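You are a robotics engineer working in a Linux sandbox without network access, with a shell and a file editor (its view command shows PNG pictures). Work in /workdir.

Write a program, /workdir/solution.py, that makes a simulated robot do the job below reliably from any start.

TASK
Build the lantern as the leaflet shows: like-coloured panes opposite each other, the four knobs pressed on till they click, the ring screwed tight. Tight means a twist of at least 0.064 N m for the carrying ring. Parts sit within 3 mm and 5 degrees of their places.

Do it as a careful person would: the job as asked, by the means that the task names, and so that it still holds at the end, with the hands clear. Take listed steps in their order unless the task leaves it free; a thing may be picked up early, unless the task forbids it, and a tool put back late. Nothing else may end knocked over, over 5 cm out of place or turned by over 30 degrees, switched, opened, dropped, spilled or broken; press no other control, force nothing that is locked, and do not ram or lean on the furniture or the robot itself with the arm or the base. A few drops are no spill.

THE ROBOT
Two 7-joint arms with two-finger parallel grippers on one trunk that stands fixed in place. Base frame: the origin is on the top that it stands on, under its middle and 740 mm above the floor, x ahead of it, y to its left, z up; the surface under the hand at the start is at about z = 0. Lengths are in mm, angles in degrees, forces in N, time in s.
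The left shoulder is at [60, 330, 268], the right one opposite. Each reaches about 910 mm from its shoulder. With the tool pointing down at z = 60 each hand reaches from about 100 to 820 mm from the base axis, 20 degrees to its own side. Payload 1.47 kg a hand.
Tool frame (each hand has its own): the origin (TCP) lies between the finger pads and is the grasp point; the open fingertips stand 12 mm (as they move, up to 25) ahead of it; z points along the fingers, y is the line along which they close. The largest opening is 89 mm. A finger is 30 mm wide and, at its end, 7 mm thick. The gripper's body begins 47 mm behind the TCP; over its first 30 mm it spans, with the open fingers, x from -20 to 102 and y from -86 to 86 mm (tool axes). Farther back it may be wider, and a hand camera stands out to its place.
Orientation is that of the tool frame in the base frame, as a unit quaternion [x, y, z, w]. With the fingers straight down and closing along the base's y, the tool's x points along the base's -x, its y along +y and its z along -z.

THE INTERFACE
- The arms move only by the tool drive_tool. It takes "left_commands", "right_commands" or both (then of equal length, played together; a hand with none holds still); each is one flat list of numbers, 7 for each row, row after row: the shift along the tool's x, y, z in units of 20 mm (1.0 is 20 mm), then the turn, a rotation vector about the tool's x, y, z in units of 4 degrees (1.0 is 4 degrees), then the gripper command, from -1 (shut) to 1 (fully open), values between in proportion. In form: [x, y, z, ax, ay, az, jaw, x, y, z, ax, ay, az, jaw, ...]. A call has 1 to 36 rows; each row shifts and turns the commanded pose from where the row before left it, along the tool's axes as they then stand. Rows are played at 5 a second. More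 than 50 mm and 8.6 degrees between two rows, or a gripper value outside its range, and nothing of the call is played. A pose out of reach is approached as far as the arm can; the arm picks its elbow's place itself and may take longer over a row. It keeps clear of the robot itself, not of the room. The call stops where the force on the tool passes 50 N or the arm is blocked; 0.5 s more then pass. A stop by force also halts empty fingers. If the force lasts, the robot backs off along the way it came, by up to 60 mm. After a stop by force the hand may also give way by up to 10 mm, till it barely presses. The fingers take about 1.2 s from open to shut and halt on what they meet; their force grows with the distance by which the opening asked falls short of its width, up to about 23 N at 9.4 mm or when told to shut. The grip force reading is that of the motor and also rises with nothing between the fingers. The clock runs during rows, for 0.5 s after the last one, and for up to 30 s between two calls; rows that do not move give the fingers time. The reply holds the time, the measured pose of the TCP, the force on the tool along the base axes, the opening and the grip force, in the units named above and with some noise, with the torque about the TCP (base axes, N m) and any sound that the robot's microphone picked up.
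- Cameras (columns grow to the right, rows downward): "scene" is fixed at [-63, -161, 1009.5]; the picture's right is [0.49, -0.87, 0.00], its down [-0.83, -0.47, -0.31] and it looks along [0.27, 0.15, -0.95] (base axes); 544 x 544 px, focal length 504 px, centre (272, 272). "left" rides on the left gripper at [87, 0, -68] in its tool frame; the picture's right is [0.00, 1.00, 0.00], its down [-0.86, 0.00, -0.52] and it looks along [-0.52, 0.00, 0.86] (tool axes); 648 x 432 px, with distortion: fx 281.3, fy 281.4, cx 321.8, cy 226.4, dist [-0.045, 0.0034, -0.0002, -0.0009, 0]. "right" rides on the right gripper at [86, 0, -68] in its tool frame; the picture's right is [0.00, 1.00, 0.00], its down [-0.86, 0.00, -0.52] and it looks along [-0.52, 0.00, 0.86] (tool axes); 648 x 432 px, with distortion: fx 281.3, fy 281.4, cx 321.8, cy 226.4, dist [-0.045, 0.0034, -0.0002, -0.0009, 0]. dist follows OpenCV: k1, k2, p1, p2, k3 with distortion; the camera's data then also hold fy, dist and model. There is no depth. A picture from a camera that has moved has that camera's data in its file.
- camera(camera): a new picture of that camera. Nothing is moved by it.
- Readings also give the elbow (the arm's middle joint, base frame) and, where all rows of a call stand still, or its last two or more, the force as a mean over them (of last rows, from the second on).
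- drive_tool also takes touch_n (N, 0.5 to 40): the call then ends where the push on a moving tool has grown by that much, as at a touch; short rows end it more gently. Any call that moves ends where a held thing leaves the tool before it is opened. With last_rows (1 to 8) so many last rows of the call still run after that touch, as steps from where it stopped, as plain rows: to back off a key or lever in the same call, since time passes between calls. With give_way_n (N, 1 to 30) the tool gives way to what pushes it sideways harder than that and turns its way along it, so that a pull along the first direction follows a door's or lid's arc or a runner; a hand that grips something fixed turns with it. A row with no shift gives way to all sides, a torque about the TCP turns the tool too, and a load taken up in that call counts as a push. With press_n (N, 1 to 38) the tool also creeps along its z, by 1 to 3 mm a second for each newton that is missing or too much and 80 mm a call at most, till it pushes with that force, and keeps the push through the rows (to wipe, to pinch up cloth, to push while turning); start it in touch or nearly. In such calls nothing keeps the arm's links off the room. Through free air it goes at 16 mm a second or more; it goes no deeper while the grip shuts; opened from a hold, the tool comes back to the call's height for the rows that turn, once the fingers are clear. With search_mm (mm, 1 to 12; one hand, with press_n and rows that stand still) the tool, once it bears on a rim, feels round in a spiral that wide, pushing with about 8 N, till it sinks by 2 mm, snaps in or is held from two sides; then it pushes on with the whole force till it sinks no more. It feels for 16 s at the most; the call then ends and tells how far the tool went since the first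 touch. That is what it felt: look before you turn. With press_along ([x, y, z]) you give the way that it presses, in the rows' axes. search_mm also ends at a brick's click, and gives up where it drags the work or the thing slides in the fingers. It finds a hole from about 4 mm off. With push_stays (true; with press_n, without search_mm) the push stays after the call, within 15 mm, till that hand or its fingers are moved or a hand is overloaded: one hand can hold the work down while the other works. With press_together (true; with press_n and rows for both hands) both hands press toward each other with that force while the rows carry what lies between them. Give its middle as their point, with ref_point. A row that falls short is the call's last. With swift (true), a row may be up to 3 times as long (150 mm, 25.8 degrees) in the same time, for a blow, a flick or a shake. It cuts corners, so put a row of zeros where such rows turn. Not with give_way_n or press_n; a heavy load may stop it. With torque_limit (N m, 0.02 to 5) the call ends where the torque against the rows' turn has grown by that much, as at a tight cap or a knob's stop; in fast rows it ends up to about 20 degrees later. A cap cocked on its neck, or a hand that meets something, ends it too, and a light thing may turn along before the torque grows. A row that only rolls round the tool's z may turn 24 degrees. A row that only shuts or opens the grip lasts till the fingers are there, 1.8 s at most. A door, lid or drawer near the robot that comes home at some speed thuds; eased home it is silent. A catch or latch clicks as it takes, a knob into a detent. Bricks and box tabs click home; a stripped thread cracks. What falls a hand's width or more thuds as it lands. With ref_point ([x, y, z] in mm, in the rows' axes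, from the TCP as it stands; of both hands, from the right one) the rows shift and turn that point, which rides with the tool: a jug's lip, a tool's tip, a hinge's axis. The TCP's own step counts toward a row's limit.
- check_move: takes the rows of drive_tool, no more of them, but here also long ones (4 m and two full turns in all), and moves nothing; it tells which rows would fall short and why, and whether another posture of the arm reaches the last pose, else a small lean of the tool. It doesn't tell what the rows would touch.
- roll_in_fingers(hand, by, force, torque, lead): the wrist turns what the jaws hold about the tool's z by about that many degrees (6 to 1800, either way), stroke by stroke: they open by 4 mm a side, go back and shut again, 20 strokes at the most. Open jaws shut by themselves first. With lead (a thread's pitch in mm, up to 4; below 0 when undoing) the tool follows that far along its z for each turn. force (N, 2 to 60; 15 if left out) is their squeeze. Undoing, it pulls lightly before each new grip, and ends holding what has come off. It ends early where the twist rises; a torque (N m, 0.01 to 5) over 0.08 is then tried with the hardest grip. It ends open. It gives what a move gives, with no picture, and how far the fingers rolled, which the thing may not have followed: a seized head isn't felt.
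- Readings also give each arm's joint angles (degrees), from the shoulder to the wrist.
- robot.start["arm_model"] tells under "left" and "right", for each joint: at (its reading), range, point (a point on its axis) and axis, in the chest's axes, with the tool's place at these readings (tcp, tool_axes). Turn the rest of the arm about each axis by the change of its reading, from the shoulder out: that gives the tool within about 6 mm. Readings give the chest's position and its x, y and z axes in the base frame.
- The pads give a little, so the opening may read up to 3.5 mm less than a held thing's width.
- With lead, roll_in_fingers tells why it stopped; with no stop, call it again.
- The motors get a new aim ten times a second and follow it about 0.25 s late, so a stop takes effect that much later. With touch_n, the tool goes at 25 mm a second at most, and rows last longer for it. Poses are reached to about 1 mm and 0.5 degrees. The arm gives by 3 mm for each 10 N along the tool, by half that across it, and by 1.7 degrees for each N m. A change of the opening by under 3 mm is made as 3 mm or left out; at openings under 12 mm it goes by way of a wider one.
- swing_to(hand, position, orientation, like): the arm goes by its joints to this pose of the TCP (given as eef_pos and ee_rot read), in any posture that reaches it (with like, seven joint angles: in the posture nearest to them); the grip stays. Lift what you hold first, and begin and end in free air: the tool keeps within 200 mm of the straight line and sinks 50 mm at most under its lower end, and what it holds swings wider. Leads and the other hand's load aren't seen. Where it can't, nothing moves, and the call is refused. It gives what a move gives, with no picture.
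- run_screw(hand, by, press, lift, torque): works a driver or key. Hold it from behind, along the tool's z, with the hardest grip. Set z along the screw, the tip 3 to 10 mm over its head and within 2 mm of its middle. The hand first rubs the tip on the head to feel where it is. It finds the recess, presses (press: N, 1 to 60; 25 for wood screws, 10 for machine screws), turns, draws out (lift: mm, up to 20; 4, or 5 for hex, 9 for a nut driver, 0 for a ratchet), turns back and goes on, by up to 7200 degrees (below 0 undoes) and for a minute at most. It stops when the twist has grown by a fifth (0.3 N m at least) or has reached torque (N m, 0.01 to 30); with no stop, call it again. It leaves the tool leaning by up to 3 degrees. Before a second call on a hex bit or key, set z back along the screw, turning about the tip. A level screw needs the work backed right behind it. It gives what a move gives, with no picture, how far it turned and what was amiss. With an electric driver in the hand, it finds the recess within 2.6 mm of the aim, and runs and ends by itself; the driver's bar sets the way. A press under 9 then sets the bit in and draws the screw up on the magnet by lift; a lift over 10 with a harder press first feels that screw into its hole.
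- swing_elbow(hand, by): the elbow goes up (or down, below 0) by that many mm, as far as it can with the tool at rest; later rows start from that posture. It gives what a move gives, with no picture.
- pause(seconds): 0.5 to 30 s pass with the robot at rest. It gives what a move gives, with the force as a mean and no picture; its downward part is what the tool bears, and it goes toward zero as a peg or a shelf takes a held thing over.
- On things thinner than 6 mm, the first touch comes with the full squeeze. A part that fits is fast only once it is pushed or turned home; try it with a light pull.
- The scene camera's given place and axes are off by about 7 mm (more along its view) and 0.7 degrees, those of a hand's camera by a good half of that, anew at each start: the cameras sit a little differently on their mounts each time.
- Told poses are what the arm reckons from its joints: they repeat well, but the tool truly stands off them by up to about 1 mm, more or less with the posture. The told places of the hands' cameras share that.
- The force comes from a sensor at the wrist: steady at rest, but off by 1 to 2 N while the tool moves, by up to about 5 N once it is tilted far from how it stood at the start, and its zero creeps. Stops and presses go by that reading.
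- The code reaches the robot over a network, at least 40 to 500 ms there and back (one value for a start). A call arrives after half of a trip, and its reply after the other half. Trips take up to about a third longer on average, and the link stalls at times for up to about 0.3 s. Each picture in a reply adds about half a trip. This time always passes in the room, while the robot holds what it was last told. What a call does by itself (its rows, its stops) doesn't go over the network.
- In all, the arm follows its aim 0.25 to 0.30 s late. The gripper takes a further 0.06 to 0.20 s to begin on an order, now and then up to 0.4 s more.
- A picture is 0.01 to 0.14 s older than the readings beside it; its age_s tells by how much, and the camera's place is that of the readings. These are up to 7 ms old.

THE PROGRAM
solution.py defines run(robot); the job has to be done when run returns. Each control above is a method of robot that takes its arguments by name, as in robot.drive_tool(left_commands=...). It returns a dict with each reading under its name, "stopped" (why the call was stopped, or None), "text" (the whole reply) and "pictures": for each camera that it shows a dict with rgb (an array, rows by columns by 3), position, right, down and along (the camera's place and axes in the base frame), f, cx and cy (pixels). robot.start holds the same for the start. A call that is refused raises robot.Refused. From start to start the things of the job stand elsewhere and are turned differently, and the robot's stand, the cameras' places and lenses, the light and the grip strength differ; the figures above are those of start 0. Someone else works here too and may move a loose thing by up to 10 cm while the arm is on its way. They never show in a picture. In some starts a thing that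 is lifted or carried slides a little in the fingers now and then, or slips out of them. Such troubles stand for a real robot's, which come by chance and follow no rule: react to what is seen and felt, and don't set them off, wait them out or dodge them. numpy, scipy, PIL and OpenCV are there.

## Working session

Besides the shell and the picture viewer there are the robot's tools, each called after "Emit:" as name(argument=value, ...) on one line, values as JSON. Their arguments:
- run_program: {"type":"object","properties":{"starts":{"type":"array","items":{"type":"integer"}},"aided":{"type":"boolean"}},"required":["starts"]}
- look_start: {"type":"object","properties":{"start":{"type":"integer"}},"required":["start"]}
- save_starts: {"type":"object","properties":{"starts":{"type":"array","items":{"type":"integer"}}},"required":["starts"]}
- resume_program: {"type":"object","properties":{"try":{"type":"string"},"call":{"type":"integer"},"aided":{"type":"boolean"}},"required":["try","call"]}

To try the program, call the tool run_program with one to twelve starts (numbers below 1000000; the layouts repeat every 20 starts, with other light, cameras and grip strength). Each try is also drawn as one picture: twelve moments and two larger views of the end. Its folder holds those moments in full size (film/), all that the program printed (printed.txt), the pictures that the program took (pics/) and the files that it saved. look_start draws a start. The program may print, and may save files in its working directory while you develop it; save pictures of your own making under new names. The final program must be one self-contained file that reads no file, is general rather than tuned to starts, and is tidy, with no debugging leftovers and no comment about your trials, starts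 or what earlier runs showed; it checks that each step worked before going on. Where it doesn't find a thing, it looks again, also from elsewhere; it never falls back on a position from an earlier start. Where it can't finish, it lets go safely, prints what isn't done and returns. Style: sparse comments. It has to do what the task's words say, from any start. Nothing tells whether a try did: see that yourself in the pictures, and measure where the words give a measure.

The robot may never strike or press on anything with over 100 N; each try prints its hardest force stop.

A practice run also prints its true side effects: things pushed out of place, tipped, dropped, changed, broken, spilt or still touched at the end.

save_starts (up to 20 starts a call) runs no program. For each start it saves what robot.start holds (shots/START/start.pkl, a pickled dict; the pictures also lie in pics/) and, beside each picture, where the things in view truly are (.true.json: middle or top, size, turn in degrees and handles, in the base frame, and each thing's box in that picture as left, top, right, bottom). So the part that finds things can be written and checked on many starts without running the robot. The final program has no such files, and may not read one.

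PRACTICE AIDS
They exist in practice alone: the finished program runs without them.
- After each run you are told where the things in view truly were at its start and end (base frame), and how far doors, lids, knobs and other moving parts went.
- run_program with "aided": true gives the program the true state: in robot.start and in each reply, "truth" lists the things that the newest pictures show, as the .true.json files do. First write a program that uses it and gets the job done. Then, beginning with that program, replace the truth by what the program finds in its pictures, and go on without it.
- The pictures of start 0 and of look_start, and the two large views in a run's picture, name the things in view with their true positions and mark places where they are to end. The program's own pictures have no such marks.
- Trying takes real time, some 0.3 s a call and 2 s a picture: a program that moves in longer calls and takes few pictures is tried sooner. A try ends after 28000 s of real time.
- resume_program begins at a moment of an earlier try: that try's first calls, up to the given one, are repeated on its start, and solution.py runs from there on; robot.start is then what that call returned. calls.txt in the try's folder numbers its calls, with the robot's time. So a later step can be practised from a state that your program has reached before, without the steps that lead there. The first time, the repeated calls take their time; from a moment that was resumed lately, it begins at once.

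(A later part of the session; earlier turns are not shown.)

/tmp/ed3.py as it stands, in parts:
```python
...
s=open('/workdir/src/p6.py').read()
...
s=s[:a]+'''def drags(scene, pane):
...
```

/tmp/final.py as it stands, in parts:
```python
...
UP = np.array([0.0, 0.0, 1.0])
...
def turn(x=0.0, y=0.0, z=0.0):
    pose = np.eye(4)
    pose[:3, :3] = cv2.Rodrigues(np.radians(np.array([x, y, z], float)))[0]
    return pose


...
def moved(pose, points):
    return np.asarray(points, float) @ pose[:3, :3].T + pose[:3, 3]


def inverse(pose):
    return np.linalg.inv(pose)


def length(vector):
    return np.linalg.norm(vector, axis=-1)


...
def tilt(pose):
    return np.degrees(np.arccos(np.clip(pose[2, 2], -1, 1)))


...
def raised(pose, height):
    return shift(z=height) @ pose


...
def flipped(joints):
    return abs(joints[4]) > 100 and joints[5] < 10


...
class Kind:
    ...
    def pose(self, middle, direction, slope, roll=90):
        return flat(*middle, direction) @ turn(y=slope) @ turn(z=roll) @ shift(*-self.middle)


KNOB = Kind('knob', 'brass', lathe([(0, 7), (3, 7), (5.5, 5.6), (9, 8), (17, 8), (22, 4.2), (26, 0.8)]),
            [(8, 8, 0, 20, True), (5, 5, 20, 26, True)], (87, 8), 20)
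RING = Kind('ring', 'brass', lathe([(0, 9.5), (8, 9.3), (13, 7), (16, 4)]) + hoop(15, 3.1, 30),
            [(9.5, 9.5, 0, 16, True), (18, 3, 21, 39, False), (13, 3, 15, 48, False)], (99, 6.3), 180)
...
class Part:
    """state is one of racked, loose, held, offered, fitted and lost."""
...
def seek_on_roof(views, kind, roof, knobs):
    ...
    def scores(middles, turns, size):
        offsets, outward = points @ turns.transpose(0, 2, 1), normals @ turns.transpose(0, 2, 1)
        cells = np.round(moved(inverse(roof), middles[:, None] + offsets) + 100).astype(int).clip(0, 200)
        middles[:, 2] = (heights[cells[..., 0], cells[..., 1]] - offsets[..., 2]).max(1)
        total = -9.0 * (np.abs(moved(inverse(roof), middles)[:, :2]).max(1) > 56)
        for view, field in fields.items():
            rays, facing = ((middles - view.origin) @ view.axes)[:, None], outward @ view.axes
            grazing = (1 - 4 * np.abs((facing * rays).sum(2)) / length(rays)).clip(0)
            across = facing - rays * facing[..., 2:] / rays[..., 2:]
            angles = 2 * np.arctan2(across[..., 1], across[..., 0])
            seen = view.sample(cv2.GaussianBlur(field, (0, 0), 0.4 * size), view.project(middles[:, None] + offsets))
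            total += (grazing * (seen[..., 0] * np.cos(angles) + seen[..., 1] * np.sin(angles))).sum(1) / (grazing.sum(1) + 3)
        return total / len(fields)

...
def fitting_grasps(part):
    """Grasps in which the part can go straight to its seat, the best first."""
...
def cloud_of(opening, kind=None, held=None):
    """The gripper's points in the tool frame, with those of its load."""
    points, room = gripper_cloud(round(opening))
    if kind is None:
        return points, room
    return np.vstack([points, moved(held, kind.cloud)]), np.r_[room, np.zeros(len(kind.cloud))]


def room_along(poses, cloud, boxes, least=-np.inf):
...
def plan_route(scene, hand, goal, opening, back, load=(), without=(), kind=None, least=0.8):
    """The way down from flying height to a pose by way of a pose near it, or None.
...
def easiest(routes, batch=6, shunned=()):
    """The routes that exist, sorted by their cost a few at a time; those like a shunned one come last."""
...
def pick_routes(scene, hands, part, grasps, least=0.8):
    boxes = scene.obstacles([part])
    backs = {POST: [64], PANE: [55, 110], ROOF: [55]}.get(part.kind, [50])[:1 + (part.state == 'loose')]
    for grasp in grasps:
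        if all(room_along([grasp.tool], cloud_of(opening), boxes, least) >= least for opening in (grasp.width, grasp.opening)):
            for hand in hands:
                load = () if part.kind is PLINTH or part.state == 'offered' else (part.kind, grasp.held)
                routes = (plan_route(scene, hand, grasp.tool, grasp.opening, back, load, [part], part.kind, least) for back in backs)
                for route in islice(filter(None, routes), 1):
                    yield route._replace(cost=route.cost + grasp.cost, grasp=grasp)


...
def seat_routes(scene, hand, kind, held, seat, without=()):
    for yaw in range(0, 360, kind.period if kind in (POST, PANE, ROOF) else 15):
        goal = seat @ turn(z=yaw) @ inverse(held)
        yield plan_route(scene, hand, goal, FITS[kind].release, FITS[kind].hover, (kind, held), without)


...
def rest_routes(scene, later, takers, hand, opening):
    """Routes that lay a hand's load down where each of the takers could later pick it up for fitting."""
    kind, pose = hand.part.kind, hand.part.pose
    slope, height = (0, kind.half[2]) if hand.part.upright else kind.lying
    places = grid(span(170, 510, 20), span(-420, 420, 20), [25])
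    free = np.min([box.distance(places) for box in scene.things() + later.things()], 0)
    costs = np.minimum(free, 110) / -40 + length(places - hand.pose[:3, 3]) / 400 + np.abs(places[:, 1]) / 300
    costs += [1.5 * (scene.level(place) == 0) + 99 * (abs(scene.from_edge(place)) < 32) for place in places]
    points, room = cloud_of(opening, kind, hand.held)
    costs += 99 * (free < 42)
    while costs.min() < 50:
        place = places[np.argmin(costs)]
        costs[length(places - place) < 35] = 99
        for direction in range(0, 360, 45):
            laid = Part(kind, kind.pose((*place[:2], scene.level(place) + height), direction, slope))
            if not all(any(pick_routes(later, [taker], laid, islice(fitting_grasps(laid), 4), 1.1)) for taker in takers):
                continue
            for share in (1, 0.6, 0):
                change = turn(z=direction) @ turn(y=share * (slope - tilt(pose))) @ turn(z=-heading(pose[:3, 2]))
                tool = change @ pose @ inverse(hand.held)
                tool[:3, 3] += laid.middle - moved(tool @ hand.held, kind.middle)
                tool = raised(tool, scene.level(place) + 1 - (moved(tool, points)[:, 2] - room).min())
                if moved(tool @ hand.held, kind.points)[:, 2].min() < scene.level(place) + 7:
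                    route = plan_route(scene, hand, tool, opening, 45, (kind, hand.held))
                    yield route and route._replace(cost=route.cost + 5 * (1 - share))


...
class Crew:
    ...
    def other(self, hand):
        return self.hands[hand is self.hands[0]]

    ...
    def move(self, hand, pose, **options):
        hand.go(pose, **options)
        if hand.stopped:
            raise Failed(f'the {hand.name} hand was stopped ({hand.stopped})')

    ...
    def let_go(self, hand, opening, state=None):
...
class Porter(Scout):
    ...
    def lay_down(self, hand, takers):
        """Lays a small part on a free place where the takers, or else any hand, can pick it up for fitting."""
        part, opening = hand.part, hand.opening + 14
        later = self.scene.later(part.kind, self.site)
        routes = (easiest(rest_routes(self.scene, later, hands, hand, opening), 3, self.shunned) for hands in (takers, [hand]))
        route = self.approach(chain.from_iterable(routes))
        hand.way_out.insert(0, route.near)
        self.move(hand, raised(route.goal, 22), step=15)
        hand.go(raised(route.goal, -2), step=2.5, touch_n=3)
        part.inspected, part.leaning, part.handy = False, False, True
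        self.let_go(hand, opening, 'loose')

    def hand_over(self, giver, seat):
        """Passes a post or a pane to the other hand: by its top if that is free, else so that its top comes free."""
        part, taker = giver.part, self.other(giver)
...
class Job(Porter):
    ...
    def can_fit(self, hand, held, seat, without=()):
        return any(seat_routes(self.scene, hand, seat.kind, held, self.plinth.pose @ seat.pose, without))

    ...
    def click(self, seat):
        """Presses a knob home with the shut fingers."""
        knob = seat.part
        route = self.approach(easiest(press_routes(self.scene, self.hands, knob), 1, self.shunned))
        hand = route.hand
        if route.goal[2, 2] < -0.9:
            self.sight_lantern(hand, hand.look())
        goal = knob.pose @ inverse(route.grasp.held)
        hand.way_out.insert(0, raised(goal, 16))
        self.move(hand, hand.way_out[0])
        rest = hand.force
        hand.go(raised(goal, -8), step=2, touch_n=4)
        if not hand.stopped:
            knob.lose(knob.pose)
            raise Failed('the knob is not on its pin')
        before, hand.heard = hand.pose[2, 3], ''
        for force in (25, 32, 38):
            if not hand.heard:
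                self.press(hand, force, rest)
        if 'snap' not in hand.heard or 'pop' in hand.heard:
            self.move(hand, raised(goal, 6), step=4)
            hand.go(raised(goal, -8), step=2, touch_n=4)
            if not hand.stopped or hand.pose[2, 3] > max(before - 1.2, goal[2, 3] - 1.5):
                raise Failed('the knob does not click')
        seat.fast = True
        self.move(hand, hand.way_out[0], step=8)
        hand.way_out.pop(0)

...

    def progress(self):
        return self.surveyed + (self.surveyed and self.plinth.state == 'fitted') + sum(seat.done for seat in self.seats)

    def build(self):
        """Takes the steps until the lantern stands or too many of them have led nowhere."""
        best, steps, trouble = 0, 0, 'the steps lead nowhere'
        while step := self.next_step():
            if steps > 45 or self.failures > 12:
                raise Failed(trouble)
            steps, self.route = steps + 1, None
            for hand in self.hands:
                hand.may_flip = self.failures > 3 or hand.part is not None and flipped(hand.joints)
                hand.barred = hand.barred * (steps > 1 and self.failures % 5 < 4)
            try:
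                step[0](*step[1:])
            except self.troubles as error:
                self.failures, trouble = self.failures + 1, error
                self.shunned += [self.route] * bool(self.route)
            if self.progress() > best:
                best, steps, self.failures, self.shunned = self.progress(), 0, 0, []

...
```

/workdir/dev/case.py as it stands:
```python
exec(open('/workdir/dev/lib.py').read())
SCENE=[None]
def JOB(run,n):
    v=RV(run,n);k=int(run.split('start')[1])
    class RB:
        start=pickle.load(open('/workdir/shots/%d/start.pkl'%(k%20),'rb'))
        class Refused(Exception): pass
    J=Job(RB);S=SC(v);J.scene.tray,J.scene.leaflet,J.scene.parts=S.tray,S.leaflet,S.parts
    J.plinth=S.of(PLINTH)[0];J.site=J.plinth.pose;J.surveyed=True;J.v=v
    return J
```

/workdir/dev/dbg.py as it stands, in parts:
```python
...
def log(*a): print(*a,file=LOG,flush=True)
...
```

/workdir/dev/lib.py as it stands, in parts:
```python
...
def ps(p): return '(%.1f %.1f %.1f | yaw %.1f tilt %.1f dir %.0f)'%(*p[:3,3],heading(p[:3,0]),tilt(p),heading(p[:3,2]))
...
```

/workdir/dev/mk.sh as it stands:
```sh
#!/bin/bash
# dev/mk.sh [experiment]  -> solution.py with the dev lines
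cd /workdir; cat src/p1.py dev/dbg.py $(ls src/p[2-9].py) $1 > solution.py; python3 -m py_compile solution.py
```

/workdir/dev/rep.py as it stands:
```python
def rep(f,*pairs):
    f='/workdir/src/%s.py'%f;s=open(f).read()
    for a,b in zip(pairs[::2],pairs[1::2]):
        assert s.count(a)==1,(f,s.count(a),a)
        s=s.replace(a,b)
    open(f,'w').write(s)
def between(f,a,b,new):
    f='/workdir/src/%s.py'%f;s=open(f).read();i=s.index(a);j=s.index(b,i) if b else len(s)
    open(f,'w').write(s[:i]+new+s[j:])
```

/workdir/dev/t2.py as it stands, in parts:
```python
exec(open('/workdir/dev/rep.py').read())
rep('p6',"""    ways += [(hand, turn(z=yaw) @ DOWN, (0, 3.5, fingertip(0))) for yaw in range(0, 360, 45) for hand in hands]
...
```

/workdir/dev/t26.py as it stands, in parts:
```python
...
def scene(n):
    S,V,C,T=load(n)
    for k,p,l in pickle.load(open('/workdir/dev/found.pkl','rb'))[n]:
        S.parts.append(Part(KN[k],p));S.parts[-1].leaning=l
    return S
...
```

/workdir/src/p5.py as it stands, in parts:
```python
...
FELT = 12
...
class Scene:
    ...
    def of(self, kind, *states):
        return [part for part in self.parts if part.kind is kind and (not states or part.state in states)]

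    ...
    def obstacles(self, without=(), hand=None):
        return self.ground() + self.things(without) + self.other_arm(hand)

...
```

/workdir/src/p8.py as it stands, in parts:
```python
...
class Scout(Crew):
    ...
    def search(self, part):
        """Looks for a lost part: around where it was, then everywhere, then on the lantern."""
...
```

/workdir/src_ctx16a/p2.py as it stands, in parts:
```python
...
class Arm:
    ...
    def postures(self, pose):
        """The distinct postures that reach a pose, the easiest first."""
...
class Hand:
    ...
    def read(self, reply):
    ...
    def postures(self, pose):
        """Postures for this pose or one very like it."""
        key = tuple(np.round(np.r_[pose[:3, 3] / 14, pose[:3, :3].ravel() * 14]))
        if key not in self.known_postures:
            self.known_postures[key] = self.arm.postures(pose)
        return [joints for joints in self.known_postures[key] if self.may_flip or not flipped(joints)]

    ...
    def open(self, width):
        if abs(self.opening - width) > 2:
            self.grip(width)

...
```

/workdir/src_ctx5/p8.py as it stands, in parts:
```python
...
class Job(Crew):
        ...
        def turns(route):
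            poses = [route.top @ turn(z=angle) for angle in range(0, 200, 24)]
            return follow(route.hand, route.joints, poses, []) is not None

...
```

```bash
cd /workdir; bash dev/mk.sh; cat > dev/w1.py <<'E'
exec(open('/workdir/dev/case.py').read())
J=JOB('032_start182',223)
for p in J.scene.parts: print(p.kind.name,p.state,ps(p.pose))
for h in J.hands: print(h.side,h.pose[:3,3],h.joints)
seat=J.seats[-1]
model = Part(seat.kind, seat.kind.pose((0, 0, 0), 0, seat.kind.lying[0]))
held = next(fitting_grasps(model)).held
for h in J.hands:
    o=J.other(h)
    print(h.side,[ (round(r.cost,1)) if r else None for r in seat_routes(J.scene,h,RING,held,J.plinth.pose@seat.pose)])
    print([len(h.postures(J.plinth.pose@seat.pose@turn(z=y)@inverse(held))) for y in range(0,360,15)])
    print([round(room_along([J.plinth.pose@seat.pose@turn(z=y)@inverse(held)],cloud_of(48),J.scene.obstacles((),h)),1) for y in range(0,360,15)])
E
python3 dev/w1.py; grep -n "def postures" -A22 src/p2.py;  grep -n "def bars" -A10 src/p2.py
```

```text
plinth fitted (261.2 114.0 12.0 | yaw 91.0 tilt 0.0 dir 0)
post fitted (303.4 157.8 34.0 | yaw 91.0 tilt 0.0 dir 0)
post fitted (217.4 156.3 34.0 | yaw 91.0 tilt 0.0 dir 0)
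post fitted (218.9 70.3 34.0 | yaw -179.0 tilt 0.0 dir 0)
post fitted (304.9 71.8 34.0 | yaw -179.0 tilt 0.0 dir 0)
pane fitted (261.9 71.0 50.0 | yaw -179.0 tilt 0.0 dir 0)
pane fitted (260.4 157.0 50.0 | yaw -179.0 tilt 0.0 dir 0)
pane fitted (218.2 113.3 50.0 | yaw -89.0 tilt 0.0 dir 0)
pane fitted (304.2 114.8 50.0 | yaw -89.0 tilt 0.0 dir 0)
roof fitted (261.2 114.0 145.0 | yaw 1.0 tilt 0.0 dir 0)
burner fitted (261.2 114.0 50.0 | yaw 106.0 tilt 0.0 dir 0)
knob fitted (217.4 156.3 150.0 | yaw -14.0 tilt 0.0 dir 0)
knob fitted (303.4 157.8 150.0 | yaw -59.0 tilt 0.0 dir 0)
knob fitted (304.9 71.8 150.0 | yaw -134.0 tilt 0.0 dir 0)
knob fitted (218.9 70.3 150.0 | yaw -149.0 tilt 0.0 dir 0)
ring loose (186.4 -20.9 22.1 | yaw 91.2 tilt 99.0 dir 1)
1 [385.5 256.  297.5] [  70.4  -42.2  -42.   130.7  -26.9   84.  -140.3]
-1 [ 365.8 -141.3  322.1] [  61.9  -26.   -24.   124.   -10.4   80.2 -138.1]
1 [np.float64(5.3), None, None, None, np.float64(9.1), np.float64(3.6), np.float64(3.7), np.float64(4.0), np.float64(4.4), np.float64(2.7), np.float64(2.1), None, None, np.float64(1.4), np.float64(1.4), np.float64(1.6), np.float64(2.0), np.float64(2.5), np.float64(4.8), None, None, None, None, None]
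[2, 3, 4, 3, 3, 3, 3, 2, 2, 2, 2, 3, 3, 4, 3, 3, 4, 3, 2, 0, 0, 0, 0, 0]
[np.float64(6.2), np.float64(-20.7), np.float64(-20.5), np.float64(5.6), np.float64(15.0), np.float64(18.4), np.float64(21.8), np.float64(18.4), np.float64(15.0), np.float64(13.9), np.float64(15.0), np.float64(18.4), np.float64(21.8), np.float64(18.4), np.float64(15.0), np.float64(13.9), np.float64(15.0), np.float64(18.4), np.float64(21.8), np.float64(18.4), np.float64(-20.5), np.float64(-22.6), np.float64(-9.8), np.float64(18.4)]
-1 [None, None, None, np.float64(7.6), None, np.float64(7.9), np.float64(4.9), np.float64(3.0), np.float64(2.1), np.float64(1.9), np.float64(1.8), None, None, None, None, None, None, None, None, None, None, None, None, None]
[3, 4, 4, 4, 0, 2, 4, 4, 4, 3, 3, 3, 2, 0, 0, 0, 0, 0, 0, 0, 3, 3, 3, 3]
[np.float64(6.2), np.float64(-20.7), np.float64(-20.5), np.float64(5.6), np.float64(15.0), np.float64(18.4), np.float64(21.8), np.float64(18.4), np.float64(15.0), np.float64(13.9), np.float64(15.0), np.float64(18.4), np.float64(21.8), np.float64(18.4), np.float64(15.0), np.float64(13.9), np.float64(15.0), np.float64(18.4), np.float64(21.8), np.float64(-8.8), np.float64(-37.5), np.float64(-49.7), np.float64(-28.6), np.float64(14.6)]
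52:    def postures(self, pose):
53-        """The distinct postures that reach a pose, the easiest first."""
54-        swivel = heading(pose[:3, 3] - 215 * pose[:3, 2] - self.points[0]) * self.axes[0, 2]
55-        wrists = ((0, 50), (0, -30), (90, 60), (-90, 60), (150, 60), (-150, 60))
56-        joints = self.solve(pose, [(swivel, 0, 0, 120, *wrist, roll) for wrist in wrists for roll in (-120, 0, 120)])
57-        found = []
58-        for posture in joints[np.argsort(self.strain(joints)[0])]:
59-            if all(np.abs(posture - other).max() > 25 for other in found):
60-                found.append(posture)
61-        return found
62-
63-    def balls(self, joints):
64-        """Balls that hold the forearm and the wrist in these postures: their middles and radii."""
65-        tools, points, axes = self.forward(joints)
66-        elbow, wrist, tail = points[:, 3], points[:, 5], tools[:, :3, 3] - 250 * tools[:, :3, 2]
67-        forearm = axes[:, 4] * ((elbow - wrist) * axes[:, 4]).sum(1, keepdims=True)
68-        middles = [elbow] + [wrist + forearm * share for share in span(1, 0, 0.2)]
69-        middles += [(wrist + tail) / 2, tail, tail + 40 * tools[:, :3, 2]]
70-        return np.vstack(middles), np.repeat([70, 65, 65, 68, 78, 84, 84, 68, 60, 54], len(tools))
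71-
72-
73-class Hand:
74-    """One hand: its readings, the pose it was last told and what it holds."""
--
102:    def postures(self, pose):
103-        """Postures for this pose or one very like it."""
104-        key = tuple(np.round(np.r_[pose[:3, 3] / 14, pose[:3, :3].ravel() * 14]))
105-        if key not in self.known_postures:
106-            self.known_postures[key] = self.arm.postures(pose)
107-        return [joints for joints in self.known_postures[key] if self.may_flip or not flipped(joints)]
108-
109-    def bars(self, goal, joints):
110-        """Whether a route like this one has proved impossible."""
111-        return any(np.abs(joints - route.joints).max() < 25 and alike(goal, route.goal) for route in self.barred)
112-
113-    @property
114-    def roll(self):
115-        """The last joint's angle, counted about the tool's z."""
116-        return self.joints[6] * np.sign(self.arm.axes[6] @ self.arm.tool[:3, 2])
117-
118-    @property
119-    def offering(self):
120-        return self.part is not None and self.part.state == 'offered'
121-
122-    @property
123-    def slipping(self):
124-        """Whether a post or a pane has slid so far that it hangs by its very end."""
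109:    def bars(self, goal, joints):
110-        """Whether a route like this one has proved impossible."""
111-        return any(np.abs(joints - route.joints).max() < 25 and alike(goal, route.goal) for route in self.barred)
112-
113-    @property
114-    def roll(self):
115-        """The last joint's angle, counted about the tool's z."""
116-        return self.joints[6] * np.sign(self.arm.axes[6] @ self.arm.tool[:3, 2])
117-
118-    @property
119-    def offering(self):
```

```bash
cd /workdir; cat > dev/w1.py <<'E'
exec(open('/workdir/dev/case.py').read())
J=JOB('032_start182',223)
seat=J.seats[-1]
ring=J.scene.of(RING)[0]
print(ring.upright,ring.leaning,tilt(ring.pose),RING.lying)
for g in fitting_grasps(ring):
    print(ps(g.tool),g.width,g.opening,[room_along([g.tool],cloud_of(o),J.scene.obstacles([ring])) for o in (g.width,g.opening)])
for r in pick_routes(J.scene,J.hands,ring,fitting_grasps(ring)): print(r.hand.side,r.cost,J.can_fit(r.hand,r.grasp.held,seat,[ring]))
later=J.scene.later(RING,J.site)
for r in pick_routes(later,J.hands,ring,fitting_grasps(ring),1.1): print('later',r.hand.side,r.cost)
for h in J.hands: print([None if not r else round(r.cost,1) for r in seat_routes(J.scene,h,RING,g.held,J.plinth.pose@seat.pose)])
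E
python3 dev/w1.py; grep -n "def obstacles" -A25 src/p5.py; sed -n 1,14p runs/032_start182/log.txt | cut -c1-200; sed -n 1573,1590p runs/032_start182/log.txt | cut -c1-200
```

```text
False False 99.0 (99, 6.3)
(216.0 -20.3 37.4 | yaw 1.2 tilt 180.0 dir -179) 36.2 47.2 [np.float64(1.1615781860548644), np.float64(2.3727324021882623)]
(216.0 -20.3 37.4 | yaw 1.2 tilt 180.0 dir -179) 36.2 42.2 [np.float64(1.1615781860548644), np.float64(1.748878877475697)]
[np.float64(5.3), None, None, None, np.float64(9.1), np.float64(3.6), np.float64(3.7), np.float64(4.0), np.float64(4.4), np.float64(2.7), np.float64(2.1), None, None, np.float64(1.4), np.float64(1.4), np.float64(1.6), np.float64(2.0), np.float64(2.5), np.float64(4.8), None, None, None, None, None]
[None, None, None, np.float64(7.6), None, np.float64(7.9), np.float64(4.9), np.float64(3.0), np.float64(2.1), np.float64(1.9), np.float64(1.8), None, None, None, None, None, None, None, None, None, None, None, None, None]
145:    def obstacles(self, without=(), hand=None):
146-        return self.ground() + self.things(without) + self.other_arm(hand)
147-
148-    def arm_room(self, hand, joints):
149-        """By how much the forearm and wrist stay clear in these postures; the robot itself may be passed more closely."""
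150-        middles, radii = hand.arm.balls(joints)
151-        others = [box for box in self.ground() + self.things() if box not in self.stand + self.bases]
152-        return min(clearance(middles, radii, others, 10),
153-                   clearance(middles, np.full(len(radii), 45), self.stand + self.other_arm(hand), 10))
154-
155-    def later(self, kind, site):
156-        """The scene as it will be when a small part's turn has come, with a wide berth round the other arm."""
157-        later = copy(self)
158-        later.berth = 122, 0
159-        if kind is BURNER:
160-            later.parts = self.standing(self.of(PLINTH)) + [Part(PLINTH, site)]
161-        else:
162-            later.parts = self.of(KNOB, 'loose') + self.of(RING, 'loose') + [Part(LANTERN, site)]
163-        return later
164-
165-    def height(self):
166-        return max([140] + [moved(part.pose, part.kind.points)[:, 2].max() for part in self.standing()])
167-
168-    def from_edge(self, place):
169-        """How far a place lies outside the tray's edge; below 0 on the tray."""
170-        x, y, _ = np.abs(moved(inverse(self.tray), place))
LEFT 0
STEP survey @0
  pic 001_fingers
    2.4 l [406.4 222.1 279.8] e [-0.1  0.1 -0.1] F [0.  0.1 0.1] Tz 0.0 op 35.6 
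  pic 002_fingers
fingers 0.796875 [-1.9  0.6  6.6 -0.2 -0.2 -0.1]
  pic 003_fingers
    5.9 r [ 448.1 -115.5  263.6] e [ 0.   0.  -0.1] F [-0.1 -0.1  0. ] Tz 0.0 op 36.1 
  pic 004_fingers
fingers 0.796875 [-3.1  1.2 -3.3 -0.   0.3 -0. ]
 route left cost 2.8 (250.0 119.1 217.2 | yaw -90.0 tilt 149.0 dir -90) [ 24. -56.   5. 166.  37.  60. -79.]
   10.2 r [ 251.3 -539.7  400.1] e [1.3 0.3 0.1] F [0.1 0.1 0.2] Tz 0.0 op 36.1 {'swing': [-17.0, -38.0, -19.0, 120.0, -12.0, 97.0, -153.0]}
   12.7 l [250.  119.6 227.4] e [0.  0.5 0.2] F [0.1 0.5 2. ] Tz -0.01 op 35.6 {'swing': [24.0, -56.0, 5.0, 166.0, 37.0, 60.0, -79.0]}
   14.9 l [250.  119.6 227.5] e [0.  0.5 0.3] F [0.2 0.6 2.1] Tz -0.02 op 88.3 
STEP click knob @1849
 route right cost 1.2 (225.0 60.4 191.6 | yaw 119.4 tilt 92.7 dir 121) [  32.  -10.   -0.  147.   89.   88. -137.]
  2129.8 r [225.   60.2 206.6] e [ 0.  -0.2 -1. ] F [-1.6 -3.  -1. ] Tz -0.44 op 28.8 
  2131.3 r [225.   60.1 206.5] e [ 0.  -0.3 -1.1] F [-1.5 -3.  -1. ] Tz -0.43 op 0.0 
  2132.4 r [225.   60.1 206.5] e [ 0.  -0.3 -1.1] F [-1.5 -3.2 -1. ] Tz -0.44 op 0.0 
  2135.4 r [225.6  60.5 191.3] e [0.6 0.1 7.7] F [-1.7 -3.2  0.4] Tz -0.44 op 0.0 {'touch_n': 4} stopped in row 11 (right hand): touch
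  tip at -0.3
  2137.9 r [226.4  61.7 189.4] e [ 0.8  1.2 -1.9] F [-2.9 -4.8 26.1] Tz -0.4 op 0.0 {'press_n': 25} heard: snap
  2139.9 r [225.   60.1 190.1] e [ -1.1  -1.3 -10.7] F [-1.  -2.6  0.7] Tz -0.45 op 0.0 
  2141.3 r [224.9  59.9 207.2] e [-0.1 -0.5 -0.4] F [-1.6 -3.1 -0.8] Tz -0.46 op 0.0 
STEP fetch ring @1849
 route right cost 3.8 (283.3 -33.2 127.5 | yaw 135.0 tilt 160.0 dir 135) [  42.  -20.   -1.  133.   21.   70. -101.]
  2144.9 r [224.3  60.  303.4] e [-0.7 -0.4  0.3] F [-1.4 -3.1 -0.5] Tz -0.43 op 0.0 
  2147.4 r [283.5 -33.  267. ] e [0.2 0.2 0.5] F [-1.1 -0.6  0.7] Tz -0.07 op 0.0 {'swing': [42.0, -20.0, -1.0, 133.0, 21.0, 70.0, -101.0]}
  2150.1 r [283.5 -32.9 266.6] e [0.2 0.3 0.1] F [-1.2 -0.5  0.7] Tz -0.07 op 88.8 
  2152.2 r [283.4 -33.4 127.5] e [ 0.1 -0.2  0. ] F [-1.2 -0.6  0.9] Tz -0.07 op 88.8 
  pic 206_view
 route right cost 5.6 (257.5 -33.2 127.5 | yaw 45.0 tilt 160.0 dir 45) [ 59. -39.  -1. 151.  -7.  49.  17.]
```

```bash
cd /workdir; cat > dev/w1.py <<'E'
exec(open('/workdir/dev/case.py').read())
J=JOB('032_start182',223)
seat=J.seats[-1]
ring=J.scene.of(RING)[0]
ring.state='held'
later=J.scene.later(RING,J.site)
for x in (210,230,250):
  for y in (-19,-20,-21,-22,-25):
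    laid=Part(RING,RING.pose((x,y,FELT+6.3),0,99))
    g=next(fitting_grasps(laid))
    print(x,y,[[any(pick_routes(s,[h],laid,islice(fitting_grasps(laid),4),l)) for h in J.hands] for s,l in ((later,1.1),(J.scene,.8))],
      [[round(room_along([raised(g.tool,z)],cloud_of(g.opening),s.obstacles([laid])),1) for z in (0,25,50,75,100,150)] for s in (later,J.scene)])
E
python3 dev/w1.py | sed 's/np.float64//g'; grep -n "LANTERN" src/*.py
```

```text
210 -19 [[False, False], [False, False]] [[(-1.9), (-1.9), (-1.9), (-1.9), (-1.7), (30.3)], [(2.4), (4.3), (-1.8), (-1.3), (4.9), (35.1)]]
210 -20 [[False, False], [False, False]] [[(-0.9), (-0.9), (-0.9), (-0.9), (-0.7), (31.0)], [(2.4), (5.3), (-0.8), (-0.4), (5.8), (35.9)]]
210 -21 [[False, False], [False, False]] [[(0.1), (0.1), (0.1), (0.1), (0.3), (31.7)], [(2.4), (5.8), (0.1), (0.5), (6.7), (36.7)]]
210 -22 [[False, False], [False, False]] [[(1.1), (1.1), (1.1), (1.1), (1.3), (32.4)], [(2.4), (6.4), (1.1), (1.5), (7.6), (37.5)]]
210 -25 [[True, True], [True, True]] [[(2.4), (4.1), (4.1), (4.1), (4.2), (34.6)], [(2.4), (8.4), (4.1), (4.4), (10.4), 40]]
230 -19 [[False, False], [False, False]] [[(-1.5), (-1.5), (-1.5), (-1.5), (-1.3), (30.4)], [(2.4), (4.5), (-1.5), (-1.0), (6.2), (35.3)]]
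230 -20 [[False, False], [False, False]] [[(-0.5), (-0.5), (-0.5), (-0.5), (-0.4), (31.1)], [(2.4), (5.4), (-0.5), (-0.1), (7.0), (36.1)]]
230 -21 [[False, False], [False, False]] [[(0.5), (0.5), (0.5), (0.5), (0.6), (31.8)], [(2.4), (6.0), (0.5), (0.9), (7.9), (37.0)]]
230 -22 [[True, True], [True, True]] [[(1.5), (1.5), (1.5), (1.5), (1.6), (32.5)], [(2.4), (6.6), (1.5), (1.8), (8.7), (37.8)]]
230 -25 [[True, True], [True, True]] [[(2.4), (4.5), (4.5), (4.5), (4.6), (34.8)], [(2.4), (8.6), (4.5), (4.7), (11.4), 40]]
250 -19 [[False, False], [False, False]] [[(-1.2), (-1.2), (-1.2), (-1.2), (-1.0), (30.6)], [(2.4), (5.1), (-1.2), (-0.7), (19.0), 40]]
250 -20 [[False, False], [False, False]] [[(-0.2), (-0.2), (-0.2), (-0.2), (-0.0), (31.3)], [(2.4), (5.6), (-0.2), (0.3), (19.6), 40]]
250 -21 [[False, False], [False, False]] [[(0.8), (0.8), (0.8), (0.8), (1.0), (32.1)], [(2.4), (6.2), (0.8), (1.2), (20.1), 40]]
250 -22 [[True, True], [True, True]] [[(1.8), (1.8), (1.8), (1.8), (2.0), (32.8)], [(2.4), (6.8), (1.8), (2.2), (20.7), 40]]
250 -25 [[True, True], [True, True]] [[(2.4), (4.8), (4.8), (4.8), (4.9), (35.0)], [(2.4), (8.9), (4.8), (5.1), (22.6), 40]]
src/p4.py:54:LANTERN = Kind('lantern', 'brass', [brick(64, 64, 0, 197)],
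src/p5.py:162:            later.parts = self.of(KNOB, 'loose') + self.of(RING, 'loose') + [Part(LANTERN, site)]
src/p9.py:69:        return clearance(points, np.full(len(points), 8), Part(LANTERN, self.site).boxes()) < 0
```

```bash
cd /workdir; grep -n "SITE" runs/032_start182/log.txt; grep -n "^class Part" -A22 src/p4.py; grep -n "def evolve" -A22 src/p4.py; grep -n "def flipped" -A4 src/*.py; grep -n "def unit" -A3 src/p1.py; grep -n "def approach" -A32 src/p7.py; grep -n "def sight_lantern" -A24 src/p8.py; grep -n "pop" runs/032_start189/log.txt | cut -c1-200
```

```text
107:SITE (260.0 118.1 12.0 | yaw 90.8 tilt 0.0 dir -99) plinth (189.5 138.6 11.9 | yaw 64.3 tilt 0.2 dir -121)
60:class Part:
61-    """state is one of racked, loose, held, offered, fitted and lost."""
62-
63-    def __init__(self, kind, pose, score=0.0, state='loose'):
64-        self.kind, self.pose, self.score, self.state = kind, pose, score, state
65-        self.home, self.misses = pose, 0
66-        self.leaning = self.inspected = self.handy = self.sought = self.red = False
67-
68-    def lose(self, near):
69-        self.pose, self.state = near, 'lost'
70-        self.leaning = self.inspected = self.handy = self.sought = False
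71-
72-    def locate(self, pose):
73-        self.pose, self.state, self.inspected = pose, 'loose', True
74-        if self.kind in LONG and tilt(pose) < 9 and self.middle[2] < (68 if self.kind is PANE else 86):
75-            if length(self.middle[:2] - self.home[:2, 3]) < 5:
76-                self.pose, self.state = self.home, 'racked'
77-
78-    @property
79-    def upright(self):
80-        return tilt(self.pose) < (40 if self.kind is BURNER else 12)
81-
82-    @property
176:def evolve(scores, middles, turns, rng, mobility=1):
177-    """A random search from these places and turns; gives the best score and its pose. scores is told the step size."""
178-    best = np.argsort(-scores(middles, turns, 9))
179-    for size, count in zip(np.geomspace(9, 1.2, 18), np.geomspace(200, 12, 18).astype(int)):
180-        tries = 3000 // count
181-        parents, sizes = np.repeat(best[:count], tries), np.tile(np.linspace(0, 1.3 * size, tries), count)
182-        steps = rng.normal(size=(len(parents), 6)) * sizes[:, None] * mobility
183-        middles = middles[parents] + np.einsum('nij,nj->ni', turns[parents], steps[:, :3])
184-        turns = turns[parents] @ Rotation.from_rotvec(steps[:, 3:], degrees=True).as_matrix()
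185-        score = scores(middles, turns, size).reshape(count, tries)
186-        best = (np.arange(count) * tries + score.argmax(1))[np.argsort(-score.max(1))]
187-    pose = shift(*middles[best[0]])
188-    pose[:3, :3] = turns[best[0]]
189-    return score.max(), pose
190-
191-
192-def hunt(fields, kind, places, solids):
193-    """Poses at which a post or a pane best explains each picture's maps of brass and glass.
194-
195-    For a pane there are three, the best first: one that stands, one that leans and one that lies.
196-    """
197-    rng = np.random.default_rng(len(places))
198-    if kind is POST:
src/p2.py:3:def flipped(joints):
src/p2.py-4-    return abs(joints[4]) > 100 and joints[5] < 10
src/p2.py-5-
src/p2.py-6-
src/p2.py-7-class Arm:
77:    def approach(self, routes):
78-        """Takes a hand to the near pose of the first of the routes that works."""
79-        for route in islice(routes, 12):
80-            hand, self.route = route.hand, route
81-            log(' route', hand.name, 'cost %.1f' % route.cost, ps(route.goal), route.joints.round())  #D
82-            if not self.other(hand).offering:
83-                self.park(self.other(hand))
84-            hand.parked = False
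85-            direct = self.cuts_across(route)
86-            if direct:
87-                self.move(hand, route.near, step=40, wait=1)
88-            elif not (self.fly(hand, route.top, route.joints) and hand.can_go(route.near, route.goal)):
89-                hand.barred.append(route)
90-                continue
91-            hand.way_out = [route.top]
92-            if hand.part is None:
93-                hand.open(route.grasp.opening if route.grasp else 89)
94-            if not direct:
95-                self.move(hand, route.near, wait=1)
96-            if apart(hand.pose, route.near) < 4:
97-                return route
98-        raise Failed('no hand can get there')
99-
100-    def views_of(self, place, count, distance=175, hands=None):
101-        """Pictures of a place from different sides; where it is looked at again, from new ones."""
102-        def likeness(route):
103-            eye = moved(route.goal, CAMERA[:3, 3]) - place
104-            return max(eye @ (view.origin - place) / length(eye) / length(view.origin - place) for view in views)
105-
106-        def cost(route):
107-            return route.cost + route.hand.effort(route.joints) + 5 * sum(alike(route.goal, other.goal) for other in self.shunned)
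108-
109-        more = filter(None, vantages(self.scene, hands or self.hands, place, distance))
147:    def sight_lantern(self, hand, view):
148-        """Corrects the place of the lantern from the topmost parts that a picture shows of it."""
149-        built = self.scene.of(ROOF, 'fitted') or [self.plinth] + self.scene.of(POST, 'fitted')
150-        frame = self.plinth.pose
151-        edges = np.vstack([placed(inverse(frame) @ part.pose, TOP_EDGES[part.kind]) for part in built])
152-        boxes = self.scene.things() + (Part(hand.part.kind, view.tool @ hand.held).boxes() if hand.part else [])
153-        if view.shows(moved(frame, edges[:, :3]), boxes).sum() < 30:
154-            return
155-        fits = []
156-        for reach, yaw in ((5, 0), (25, 0), (25, 4), (25, -4), (25, 8), (25, -8)):
157-            if not any(matched > 0.4 for _, matched in fits):
158-                fits.append(seek_pose(view, edges, frame @ turn(z=yaw), (reach, reach, 0), [2.5, 2.5, 0.9, 0.1, 0.1, 1], boxes))
159-        pose, matched = fits[-1] if fits[-1][1] > 0.4 else fits[0]
160-        log('  lantern', (pose - frame)[:3, 3], '%.1f matched %.2f' % (rotation_between(frame, pose)[2], matched), len(fits))  #D
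161-        if matched < 0.25:
162-            if all(part.state != 'fitted' for part in self.scene.standing([self.plinth])):
163-                self.plinth.lose(frame)
164-            raise Failed('the lantern is not seen where it stood')
165-        change = flat(*pose[:2, 3], FELT, heading(pose[:3, 0])) @ inverse(frame)
166-        for part in self.scene.parts:
167-            if part.state == 'fitted':
168-                part.pose = change @ part.pose
169-
170-    def confirm(self, hand, part):
171-        """Checks that a part sits where it was put, from elsewhere too if the first picture doesn't show it."""
1619:  1915.5 l [307.9   2.4 200. ] e [-0.  -0.1  0.4] F [ 0.1  0.3 -0.9] Tz 0.02 op 15.6  heard: pop
```

```bash
cd /workdir; cp -r src src_ctx17a; cat > dev/p17.py <<'E'
exec(open('/workdir/dev/rep.py').read())
rep('p4',"self.home, self.misses = pose, 0","self.home, self.misses, self.laid_at = pose, 0, []")
rep('p4',"""        total = -9.0 * (np.abs(moved(inverse(roof), middles)[:, :2]).max(1) > 56)
""","""        total = -9.0 * (np.abs(moved(inverse(roof), middles)[:, :2]).max(1) > 56) - 0.15 * (turns[:, 2, 2] < -0.5)
""")
rep('p6',"""    costs += 99 * (free < 42)
""","""    costs += 99 * (free < 42) + sum(length(places - place) < 50 for place in hand.part.laid_at)
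""")
rep('p8',"""        later = self.scene.later(part.kind, self.site)
        routes = (easiest(rest""","""        later = self.scene.later(part.kind, self.plinth.pose if self.plinth.state == 'fitted' else self.site)
        routes = (easiest(rest""",
"""        self.let_go(hand, opening, 'loose')

    def hand_over""","""        self.let_go(hand, opening, 'loose')
        part.laid_at.append(part.middle)

    def hand_over""")
rep('p6',"""                routes = (plan_route(scene, hand, grasp.tool, grasp.opening, back, load, [part], part.kind, least) for back in backs)
""","""                routes = (plan_route(scene, hand, grasp.tool, grasp.opening, back, load, [part], part.kind, least)
                          for back in backs)
""")
rep('p9',"""        seat.fast = True
        self.move(hand, hand.way_out[0], step=8)
""","""        seat.fast, hand.heard = True, ''
        self.move(hand, hand.way_out[0], step=8)
""","""            if self.progress() > best:
""","""            self.heed_pops()
            if self.progress() > best:
""","""    def progress(self):
""","""    def heed_pops(self):
        \"\"\"A pop is a knob that comes off its pin; all of them are then tried again.\"\"\"
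        for hand in self.hands:
            if 'pop' in hand.heard:
                for seat in self.seats:
                    seat.fast = seat.fast and seat.kind is not KNOB
            hand.heard = ''

    def progress(self):
""")
rep('p9',"seat.fast, hand.heard = True, ''","seat.fast, hand.heard = True, ''")
E
python3 dev/p17.py; python3 dev/final.py /workdir/final.py; awk 'length>130' final.py; grep -n "def let_go" -A16 src/p7.py; sed -n 90,101p src/p2.py; grep -rh "pop" runs/0[12]*/log.txt | cut -c1-200 | head -20; grep -n "def postures" -B14 src/p2.py | head -40
```

```text
2766 lines; >120: 62 >130: 1 >140: 0 comments 30
        ways = ways * bool(axis[2] > 0.99 or fallen) + list(product([axis + aside * goal[:3, 0] for aside in asides], (UP, inward)))
177:    def let_go(self, hand, opening, state=None):
178-        if hand.part and state:
179-            hand.part.pose, hand.part.state = hand.pose @ hand.held, state
180-        hand.part = None
181-        hand.grip(opening)
182-        self.move(hand, between(hand.aim, hand.way_out[0], min(1, 25 / max(1, apart(hand.aim, hand.way_out[0])))), step=8)
183-        self.move(hand, hand.way_out[0], wait=1)
184-        hand.way_out.pop(0)
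185-
186-
    def read(self, reply):
        self.pose = shift(*reply[self.name + '_eef_pos'])
        self.pose[:3, :3] = Rotation.from_quat(reply[self.name + '_ee_rot']).as_matrix()
        self.joints = np.array(reply[self.name + '_joint angles'])
        self.opening = reply[self.name + '_opening']
        self.force = np.array(reply[self.name + '_wrist_force'])
        self.torque = np.array(reply[self.name + '_ft_torque'])
        self.stopped = reply.get('stopped')
        self.leaning = 'blocked' in (self.stopped or '') or 'leant on' in reply.get('text', '')
        self.heard += ' '.join(line for line in reply.get('text', '').splitlines() if line.startswith('heard'))
        self.reply = reply  #D

  1098.3 l [365.6  22.9 191.7] e [-0.9  1.3 -1.4] F [ 2.6 -1.6  3. ] Tz 0.02 op 0.0  heard: pop hardest press of base, trunk or arm so far: 96 N stops so far: 29
  796.5 l [249.2  35.5 191.5] e [-0.8  1.3 -1.7] F [ 0.6 -2.3  2.2] Tz 0.02 op 0.0  heard: pop
38-        for left in range(rounds, 0, -1):
39-            poses, points, axes = self.forward(joints)
40-            twist = Rotation.from_matrix(pose[:3, :3] @ poses[:, :3, :3].transpose(0, 2, 1)).as_rotvec()
41-            error = np.c_[pose[:3, 3] - poses[:, :3, 3], 200 * twist]
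42-            slopes = np.concatenate([np.cross(axes, poses[:, None, :3, 3] - points), 200 * axes], 2)
43-            undo = slopes @ np.linalg.inv(slopes.transpose(0, 2, 1) @ slopes + 50 * np.eye(6))
44-            change = np.degrees(undo @ error[..., None])
45-            if left > 6:
46-                ease = -0.25 * self.strain(joints)[1][..., None]
47-                change += np.clip(ease - undo @ slopes.transpose(0, 2, 1) @ ease, -60, 60)
48-            change = change[..., 0] * np.minimum(1, 20 / np.abs(change).max(1).clip(1e-9))
49-            joints = np.clip(joints + change, self.limits[:, 0] + 3, self.limits[:, 1] - 3)
50-        return joints[length(error) < 1]
51-
52:    def postures(self, pose):
--
88-        self.jaw = float(np.clip((self.opening - 43.9) / 44.9, -1, 1))
89-
90-    def read(self, reply):
91-        self.pose = shift(*reply[self.name + '_eef_pos'])
92-        self.pose[:3, :3] = Rotation.from_quat(reply[self.name + '_ee_rot']).as_matrix()
93-        self.joints = np.array(reply[self.name + '_joint angles'])
94-        self.opening = reply[self.name + '_opening']
95-        self.force = np.array(reply[self.name + '_wrist_force'])
96-        self.torque = np.array(reply[self.name + '_ft_torque'])
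97-        self.stopped = reply.get('stopped')
98-        self.leaning = 'blocked' in (self.stopped or '') or 'leant on' in reply.get('text', '')
99-        self.heard += ' '.join(line for line in reply.get('text', '').splitlines() if line.startswith('heard'))
100-        self.reply = reply  #D
101-
102:    def postures(self, pose):
```

```bash
cd /workdir; grep -rl "so far: 9[0-9] N" runs/*/log.txt; for f in runs/02[4-9]*/log.txt runs/03*/log.txt; do echo -n "$(dirname $f | cut -c6-):$(grep -o 'so far: [0-9]* N' $f | tail -1 | grep -o '[0-9]*') "; done; echo; grep -n "\.read(" src/*.py; sed -n 18,33p src/p2.py
```

```text
runs/021_start85/log.txt
024_start120: 024_start123: 024_start125: 024_start134: 024_start135: 024_start137: 024_start138: 024_start139: 027_start140: 027_start143: 027_start145: 027_start148: 027_start155: 027_start159: 027_start161: 027_start162: 027_start164: 027_start166: 027_start169: 027_start177: 028_start200: 028_start201: 028_start202: 028_start203: 028_start204: 028_start205: 028_start206: 028_start207: 028_start208: 028_start209: 028_start210: 028_start211: 029_start206: 030_start181: 030_start183: 030_start185: 030_start188: 030_start190: 030_start192: 030_start195: 030_start197: 031_start180: 031_start182: 031_start184: 031_start186: 031_start187: 031_start189: 031_start193: 031_start196: 032_start182: 032_start186: 032_start189: 032_start193: 
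src/p2.py:86:        self.read(robot.start)
src/p2.py:146:            self.read(self.robot.drive_tool(**commands, **options))
src/p2.py:158:            self.read(self.robot.pause(seconds=2))
src/p2.py:186:            self.read(self.robot.swing_to(hand=self.name, position=pose[:3, 3].tolist(), like=joints.tolist(),
        """The tool's poses, and a point on each joint's axis with that axis."""
        joints = np.atleast_2d(joints)
        poses, points, axes = np.tile(np.eye(4), (len(joints), 1, 1)), [], []
        for point, axis, angles in zip(self.points, self.axes, np.radians(joints - self.home).T):
            points.append(poses[:, :3, :3] @ point + poses[:, :3, 3])
            axes.append(poses[:, :3, :3] @ axis)
            cross, angles = np.cross(np.eye(3), axis), angles[:, None, None]
            poses[:, :3, :3] = poses[:, :3, :3] @ (np.eye(3) + np.sin(angles) * cross + (1 - np.cos(angles)) * cross @ cross)
            poses[:, :3, 3] = points[-1] - poses[:, :3, :3] @ point
        return poses @ self.tool, np.stack(points, 1), np.stack(axes, 1)

    def strain(self, joints):
        """How awkward a posture is, and the slope of that."""
        low = np.maximum(0, self.limits[:, 0] + 25 - joints)
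        high = np.maximum(0, joints - self.limits[:, 1] + 25)
        weights = np.array([0, 0.3, 1, 0, 0.1, 0, 0])
```

```bash
cd /workdir; python3 - <<'E'
import re,glob
import collections
c=collections.Counter()
for f in glob.glob('runs/02[4-9]*/log.txt')+glob.glob('runs/03*/log.txt'):
    for l in open(f):
        m=re.search(r"'swing': \[([^\]]*)\]",l)
        if m:
            j=[float(x) for x in m.group(1).split(',')]
            c['swing',int(j[5]//20*20)]+=1
        m=re.match(r" route .*\[([^\]]*)\]",l)
        if m:
            j=[float(x) for x in m.group(1).split()]
            c['route',int(j[5]//20*20)]+=1
for k in sorted(c): print(k,c[k])
E
sed -n 160,182p src/p2.py
```

```text
('route', -100) 28
('route', -80) 31
('route', -60) 28
('route', -40) 8
('route', -20) 1
('route', 0) 33
('route', 20) 18
('route', 40) 1166
('route', 60) 3114
('route', 80) 1447
('route', 100) 221
('route', 120) 80
('route', 140) 48
('route', 160) 5
('swing', -100) 14
('swing', -80) 12
('swing', -60) 47
('swing', -40) 4
('swing', -20) 6
('swing', 0) 23
('swing', 20) 12
('swing', 40) 325
('swing', 60) 1372
('swing', 80) 1303
('swing', 100) 214
('swing', 120) 53
('swing', 140) 32
('swing', 160) 1
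                part.lose(self.pose @ self.held)
                self.part = None
            raise Failed(f'the {part.kind.name} slipped')

    def go(self, pose, step=30, twist=8, wait=0, **options):
        rows = self.rows(self.aim, pose, step, twist) + self.still(wait)
        self.aim = pose
        self.drive(rows, **options)

    def can_go(self, *poses):
        rows = [row for a, b in zip((self.aim,) + poses, poses) for row in self.rows(a, b, 120, 30)]
        reply = self.robot.check_move(**{self.name + '_commands': [float(value) for row in rows for value in row]})
        log('   check', reply['text']) if 'fall short' in reply['text'] else None  #D
        return self.name + ' hand would fall short' not in reply

    def grip(self, width):
        self.jaw = float(np.clip((width - 43.9) / 44.9, -1, 1)) if width else -1.0
        self.drive(self.still(1))

    def open(self, width):
        if abs(self.opening - width) > 2:
            self.grip(width)
```

```bash
cd /workdir; grep -rh -A3 "   check" runs/02[7-9]*/log.txt runs/03*/log.txt | cut -c1-260 | head -20; grep -c "   check" runs/028*/log.txt
```

```text
   check left hand would fall short: row 3 (row 3: the arm would meet the robot's body; short by 22.0 mm and 0.0 degrees; no clear posture reaches the last pose from here; it does with the tool turned by [-19.0, -19.0, 13.0] degrees about the base axes)
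 route left cost 1.9 (157.9 -307.1 30.9 | yaw 15.0 tilt 157.0 dir -165) [63. 41.  1. 52. 22. 91. 78.]
  1049.8 l [ 259.1 -280.   278.1] e [-0.3 -0.  -0.3] F [-0.3  0.2  0.3] Tz 0.03 op 38.3 {'swing': [63.0, 41.0, 1.0, 52.0, 22.0, 91.0, 78.0]}
  1051.6 l [ 260.  -279.6  278. ] e [ 0.6  0.4 -0.4] F [-0.4  0.2  0.2] Tz 0.03 op 0.0 
--
   check right hand would fall short: row 2 (row 2: the arm would meet the other arm; short by 21.0 mm and 0.0 degrees; no clear posture reaches the last pose from here; it does with the tool turned by [-9.0, -6.0, 11.0] degrees about the base axes)
 route right cost 3.5 (345.4 46.6 173.0 | yaw -73.5 tilt 93.5 dir -74) [ 77.  53.  -3.  57. -55. 140. 127.]
  778.7 r [345.5  46.7 301.8] e [ 0.1  0.1 -0. ] F [ 2.5 -1.2 -0.5] Tz -0.31 op 15.5 {'swing': [77.0, 53.0, -3.0, 57.0, -55.0, 140.0, 127.0]}
  780.5 r [345.   46.9 207. ] e [-0.4  0.3 -0. ] F [ 2.1 -1.1 -0.5] Tz -0.26 op 15.5 
--
   check left hand would fall short: row 1, 2, 3 (row 1: the arm would meet the other arm; short by 9.0 mm and 0.0 degrees; another posture of the arm reaches the last pose)
 route left cost 10.6 (181.0 -232.0 42.0 | yaw 113.4 tilt 166.0 dir -67) [  78.   -3.    2.  115.   -4.   54. -164.]
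  1031.7 l [486.8 178.1 573.5] e [-0.1  0.7 -0. ] F [-1.3 -0.6 -0.3] Tz 0.16 op 88.8 {'swing': [20.0, -30.0, -0.0, 109.0, -0.0, 54.0, 1.0]}
   refused [  78.   -3.    2.  115.   -4.   54. -164.] it found no way there; nothing moved
--
   check left hand would fall short: row 3 (row 3: the arm would meet the robot's body; short by 41.0 mm and 0.0 degrees; no clear posture reaches the last pose from here)
 route right cost 19.4 (177.7 -352.0 42.0 | yaw 38.1 tilt 152.0 dir -142) [ 16. -48.   0. 146. -10. 108. -22.]
  1171.2 l [249.8 539.9 400.2] e [-0.2 -0.1  0.2] F [-1.   0.   0.8] Tz 0.01 op 88.8 {'swing': [-17.0, -38.0, -19.0, 120.0, -11.0, 97.0, -153.0]}
  1174.6 r [ 196.8 -337.3  280.2] e [0.6 0.2 0. ] F [0.9 0.6 0.7] Tz 0.06 op 88.8 {'swing': [16.0, -48.0, 0.0, 146.0, -10.0, 108.0, -22.0]}
   check right hand would fall short: row 3 (row 3: the arm would meet the robot's body; short by 33.0 mm and 0.0 degrees; no clear posture reaches the last pose from here)
runs/028_start200/log.txt:0
runs/028_start201/log.txt:0
runs/028_start202/log.txt:0
runs/028_start203/log.txt:0
runs/028_start204/log.txt:0
runs/028_start205/log.txt:0
runs/028_start206/log.txt:0
runs/028_start207/log.txt:1
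runs/028_start208/log.txt:1
runs/028_start209/log.txt:3
runs/028_start210/log.txt:2
runs/028_start211/log.txt:0
```

```bash
cd /workdir; cat > dev/p17b.py <<'E'
exec(open('/workdir/dev/rep.py').read())
rep('p2',"' hand would fall short' not in reply\n","' hand would fall short' not in reply['text']\n",
"return [joints for joints in self.known_postures[key] if self.may_flip or not flipped(joints)]",
"return [joints for joints in self.known_postures[key] if joints[5] < 162 and (self.may_flip or not flipped(joints))]")
rep('p6',"""        ways = ways * bool(axis[2] > 0.99 or fallen) + list(product([axis + aside * goal[:3, 0] for aside in asides], (UP, inward)))
""","""        ways = ways * bool(axis[2] > 0.99 or fallen)
        ways += product([axis + aside * goal[:3, 0] for aside in asides], (UP, inward))
""")
E
python3 dev/p17b.py; python3 dev/final.py /workdir/final.py; bash dev/mk.sh; tail -12 solution.py
```

```text
2767 lines; >120: 62 >130: 0 >140: 0 comments 30
    def undone(self):
        return ', '.join(dict.fromkeys(seat.kind.name for seat in self.seats if not seat.done))


def run(robot):
    job = Job(robot)
    try:
        job.build()
    except Exception as error:
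        print(f'Not done: {job.undone()} ({error}).')
        log('EXC', __import__('traceback').format_exc())  #D
    job.finish()
```

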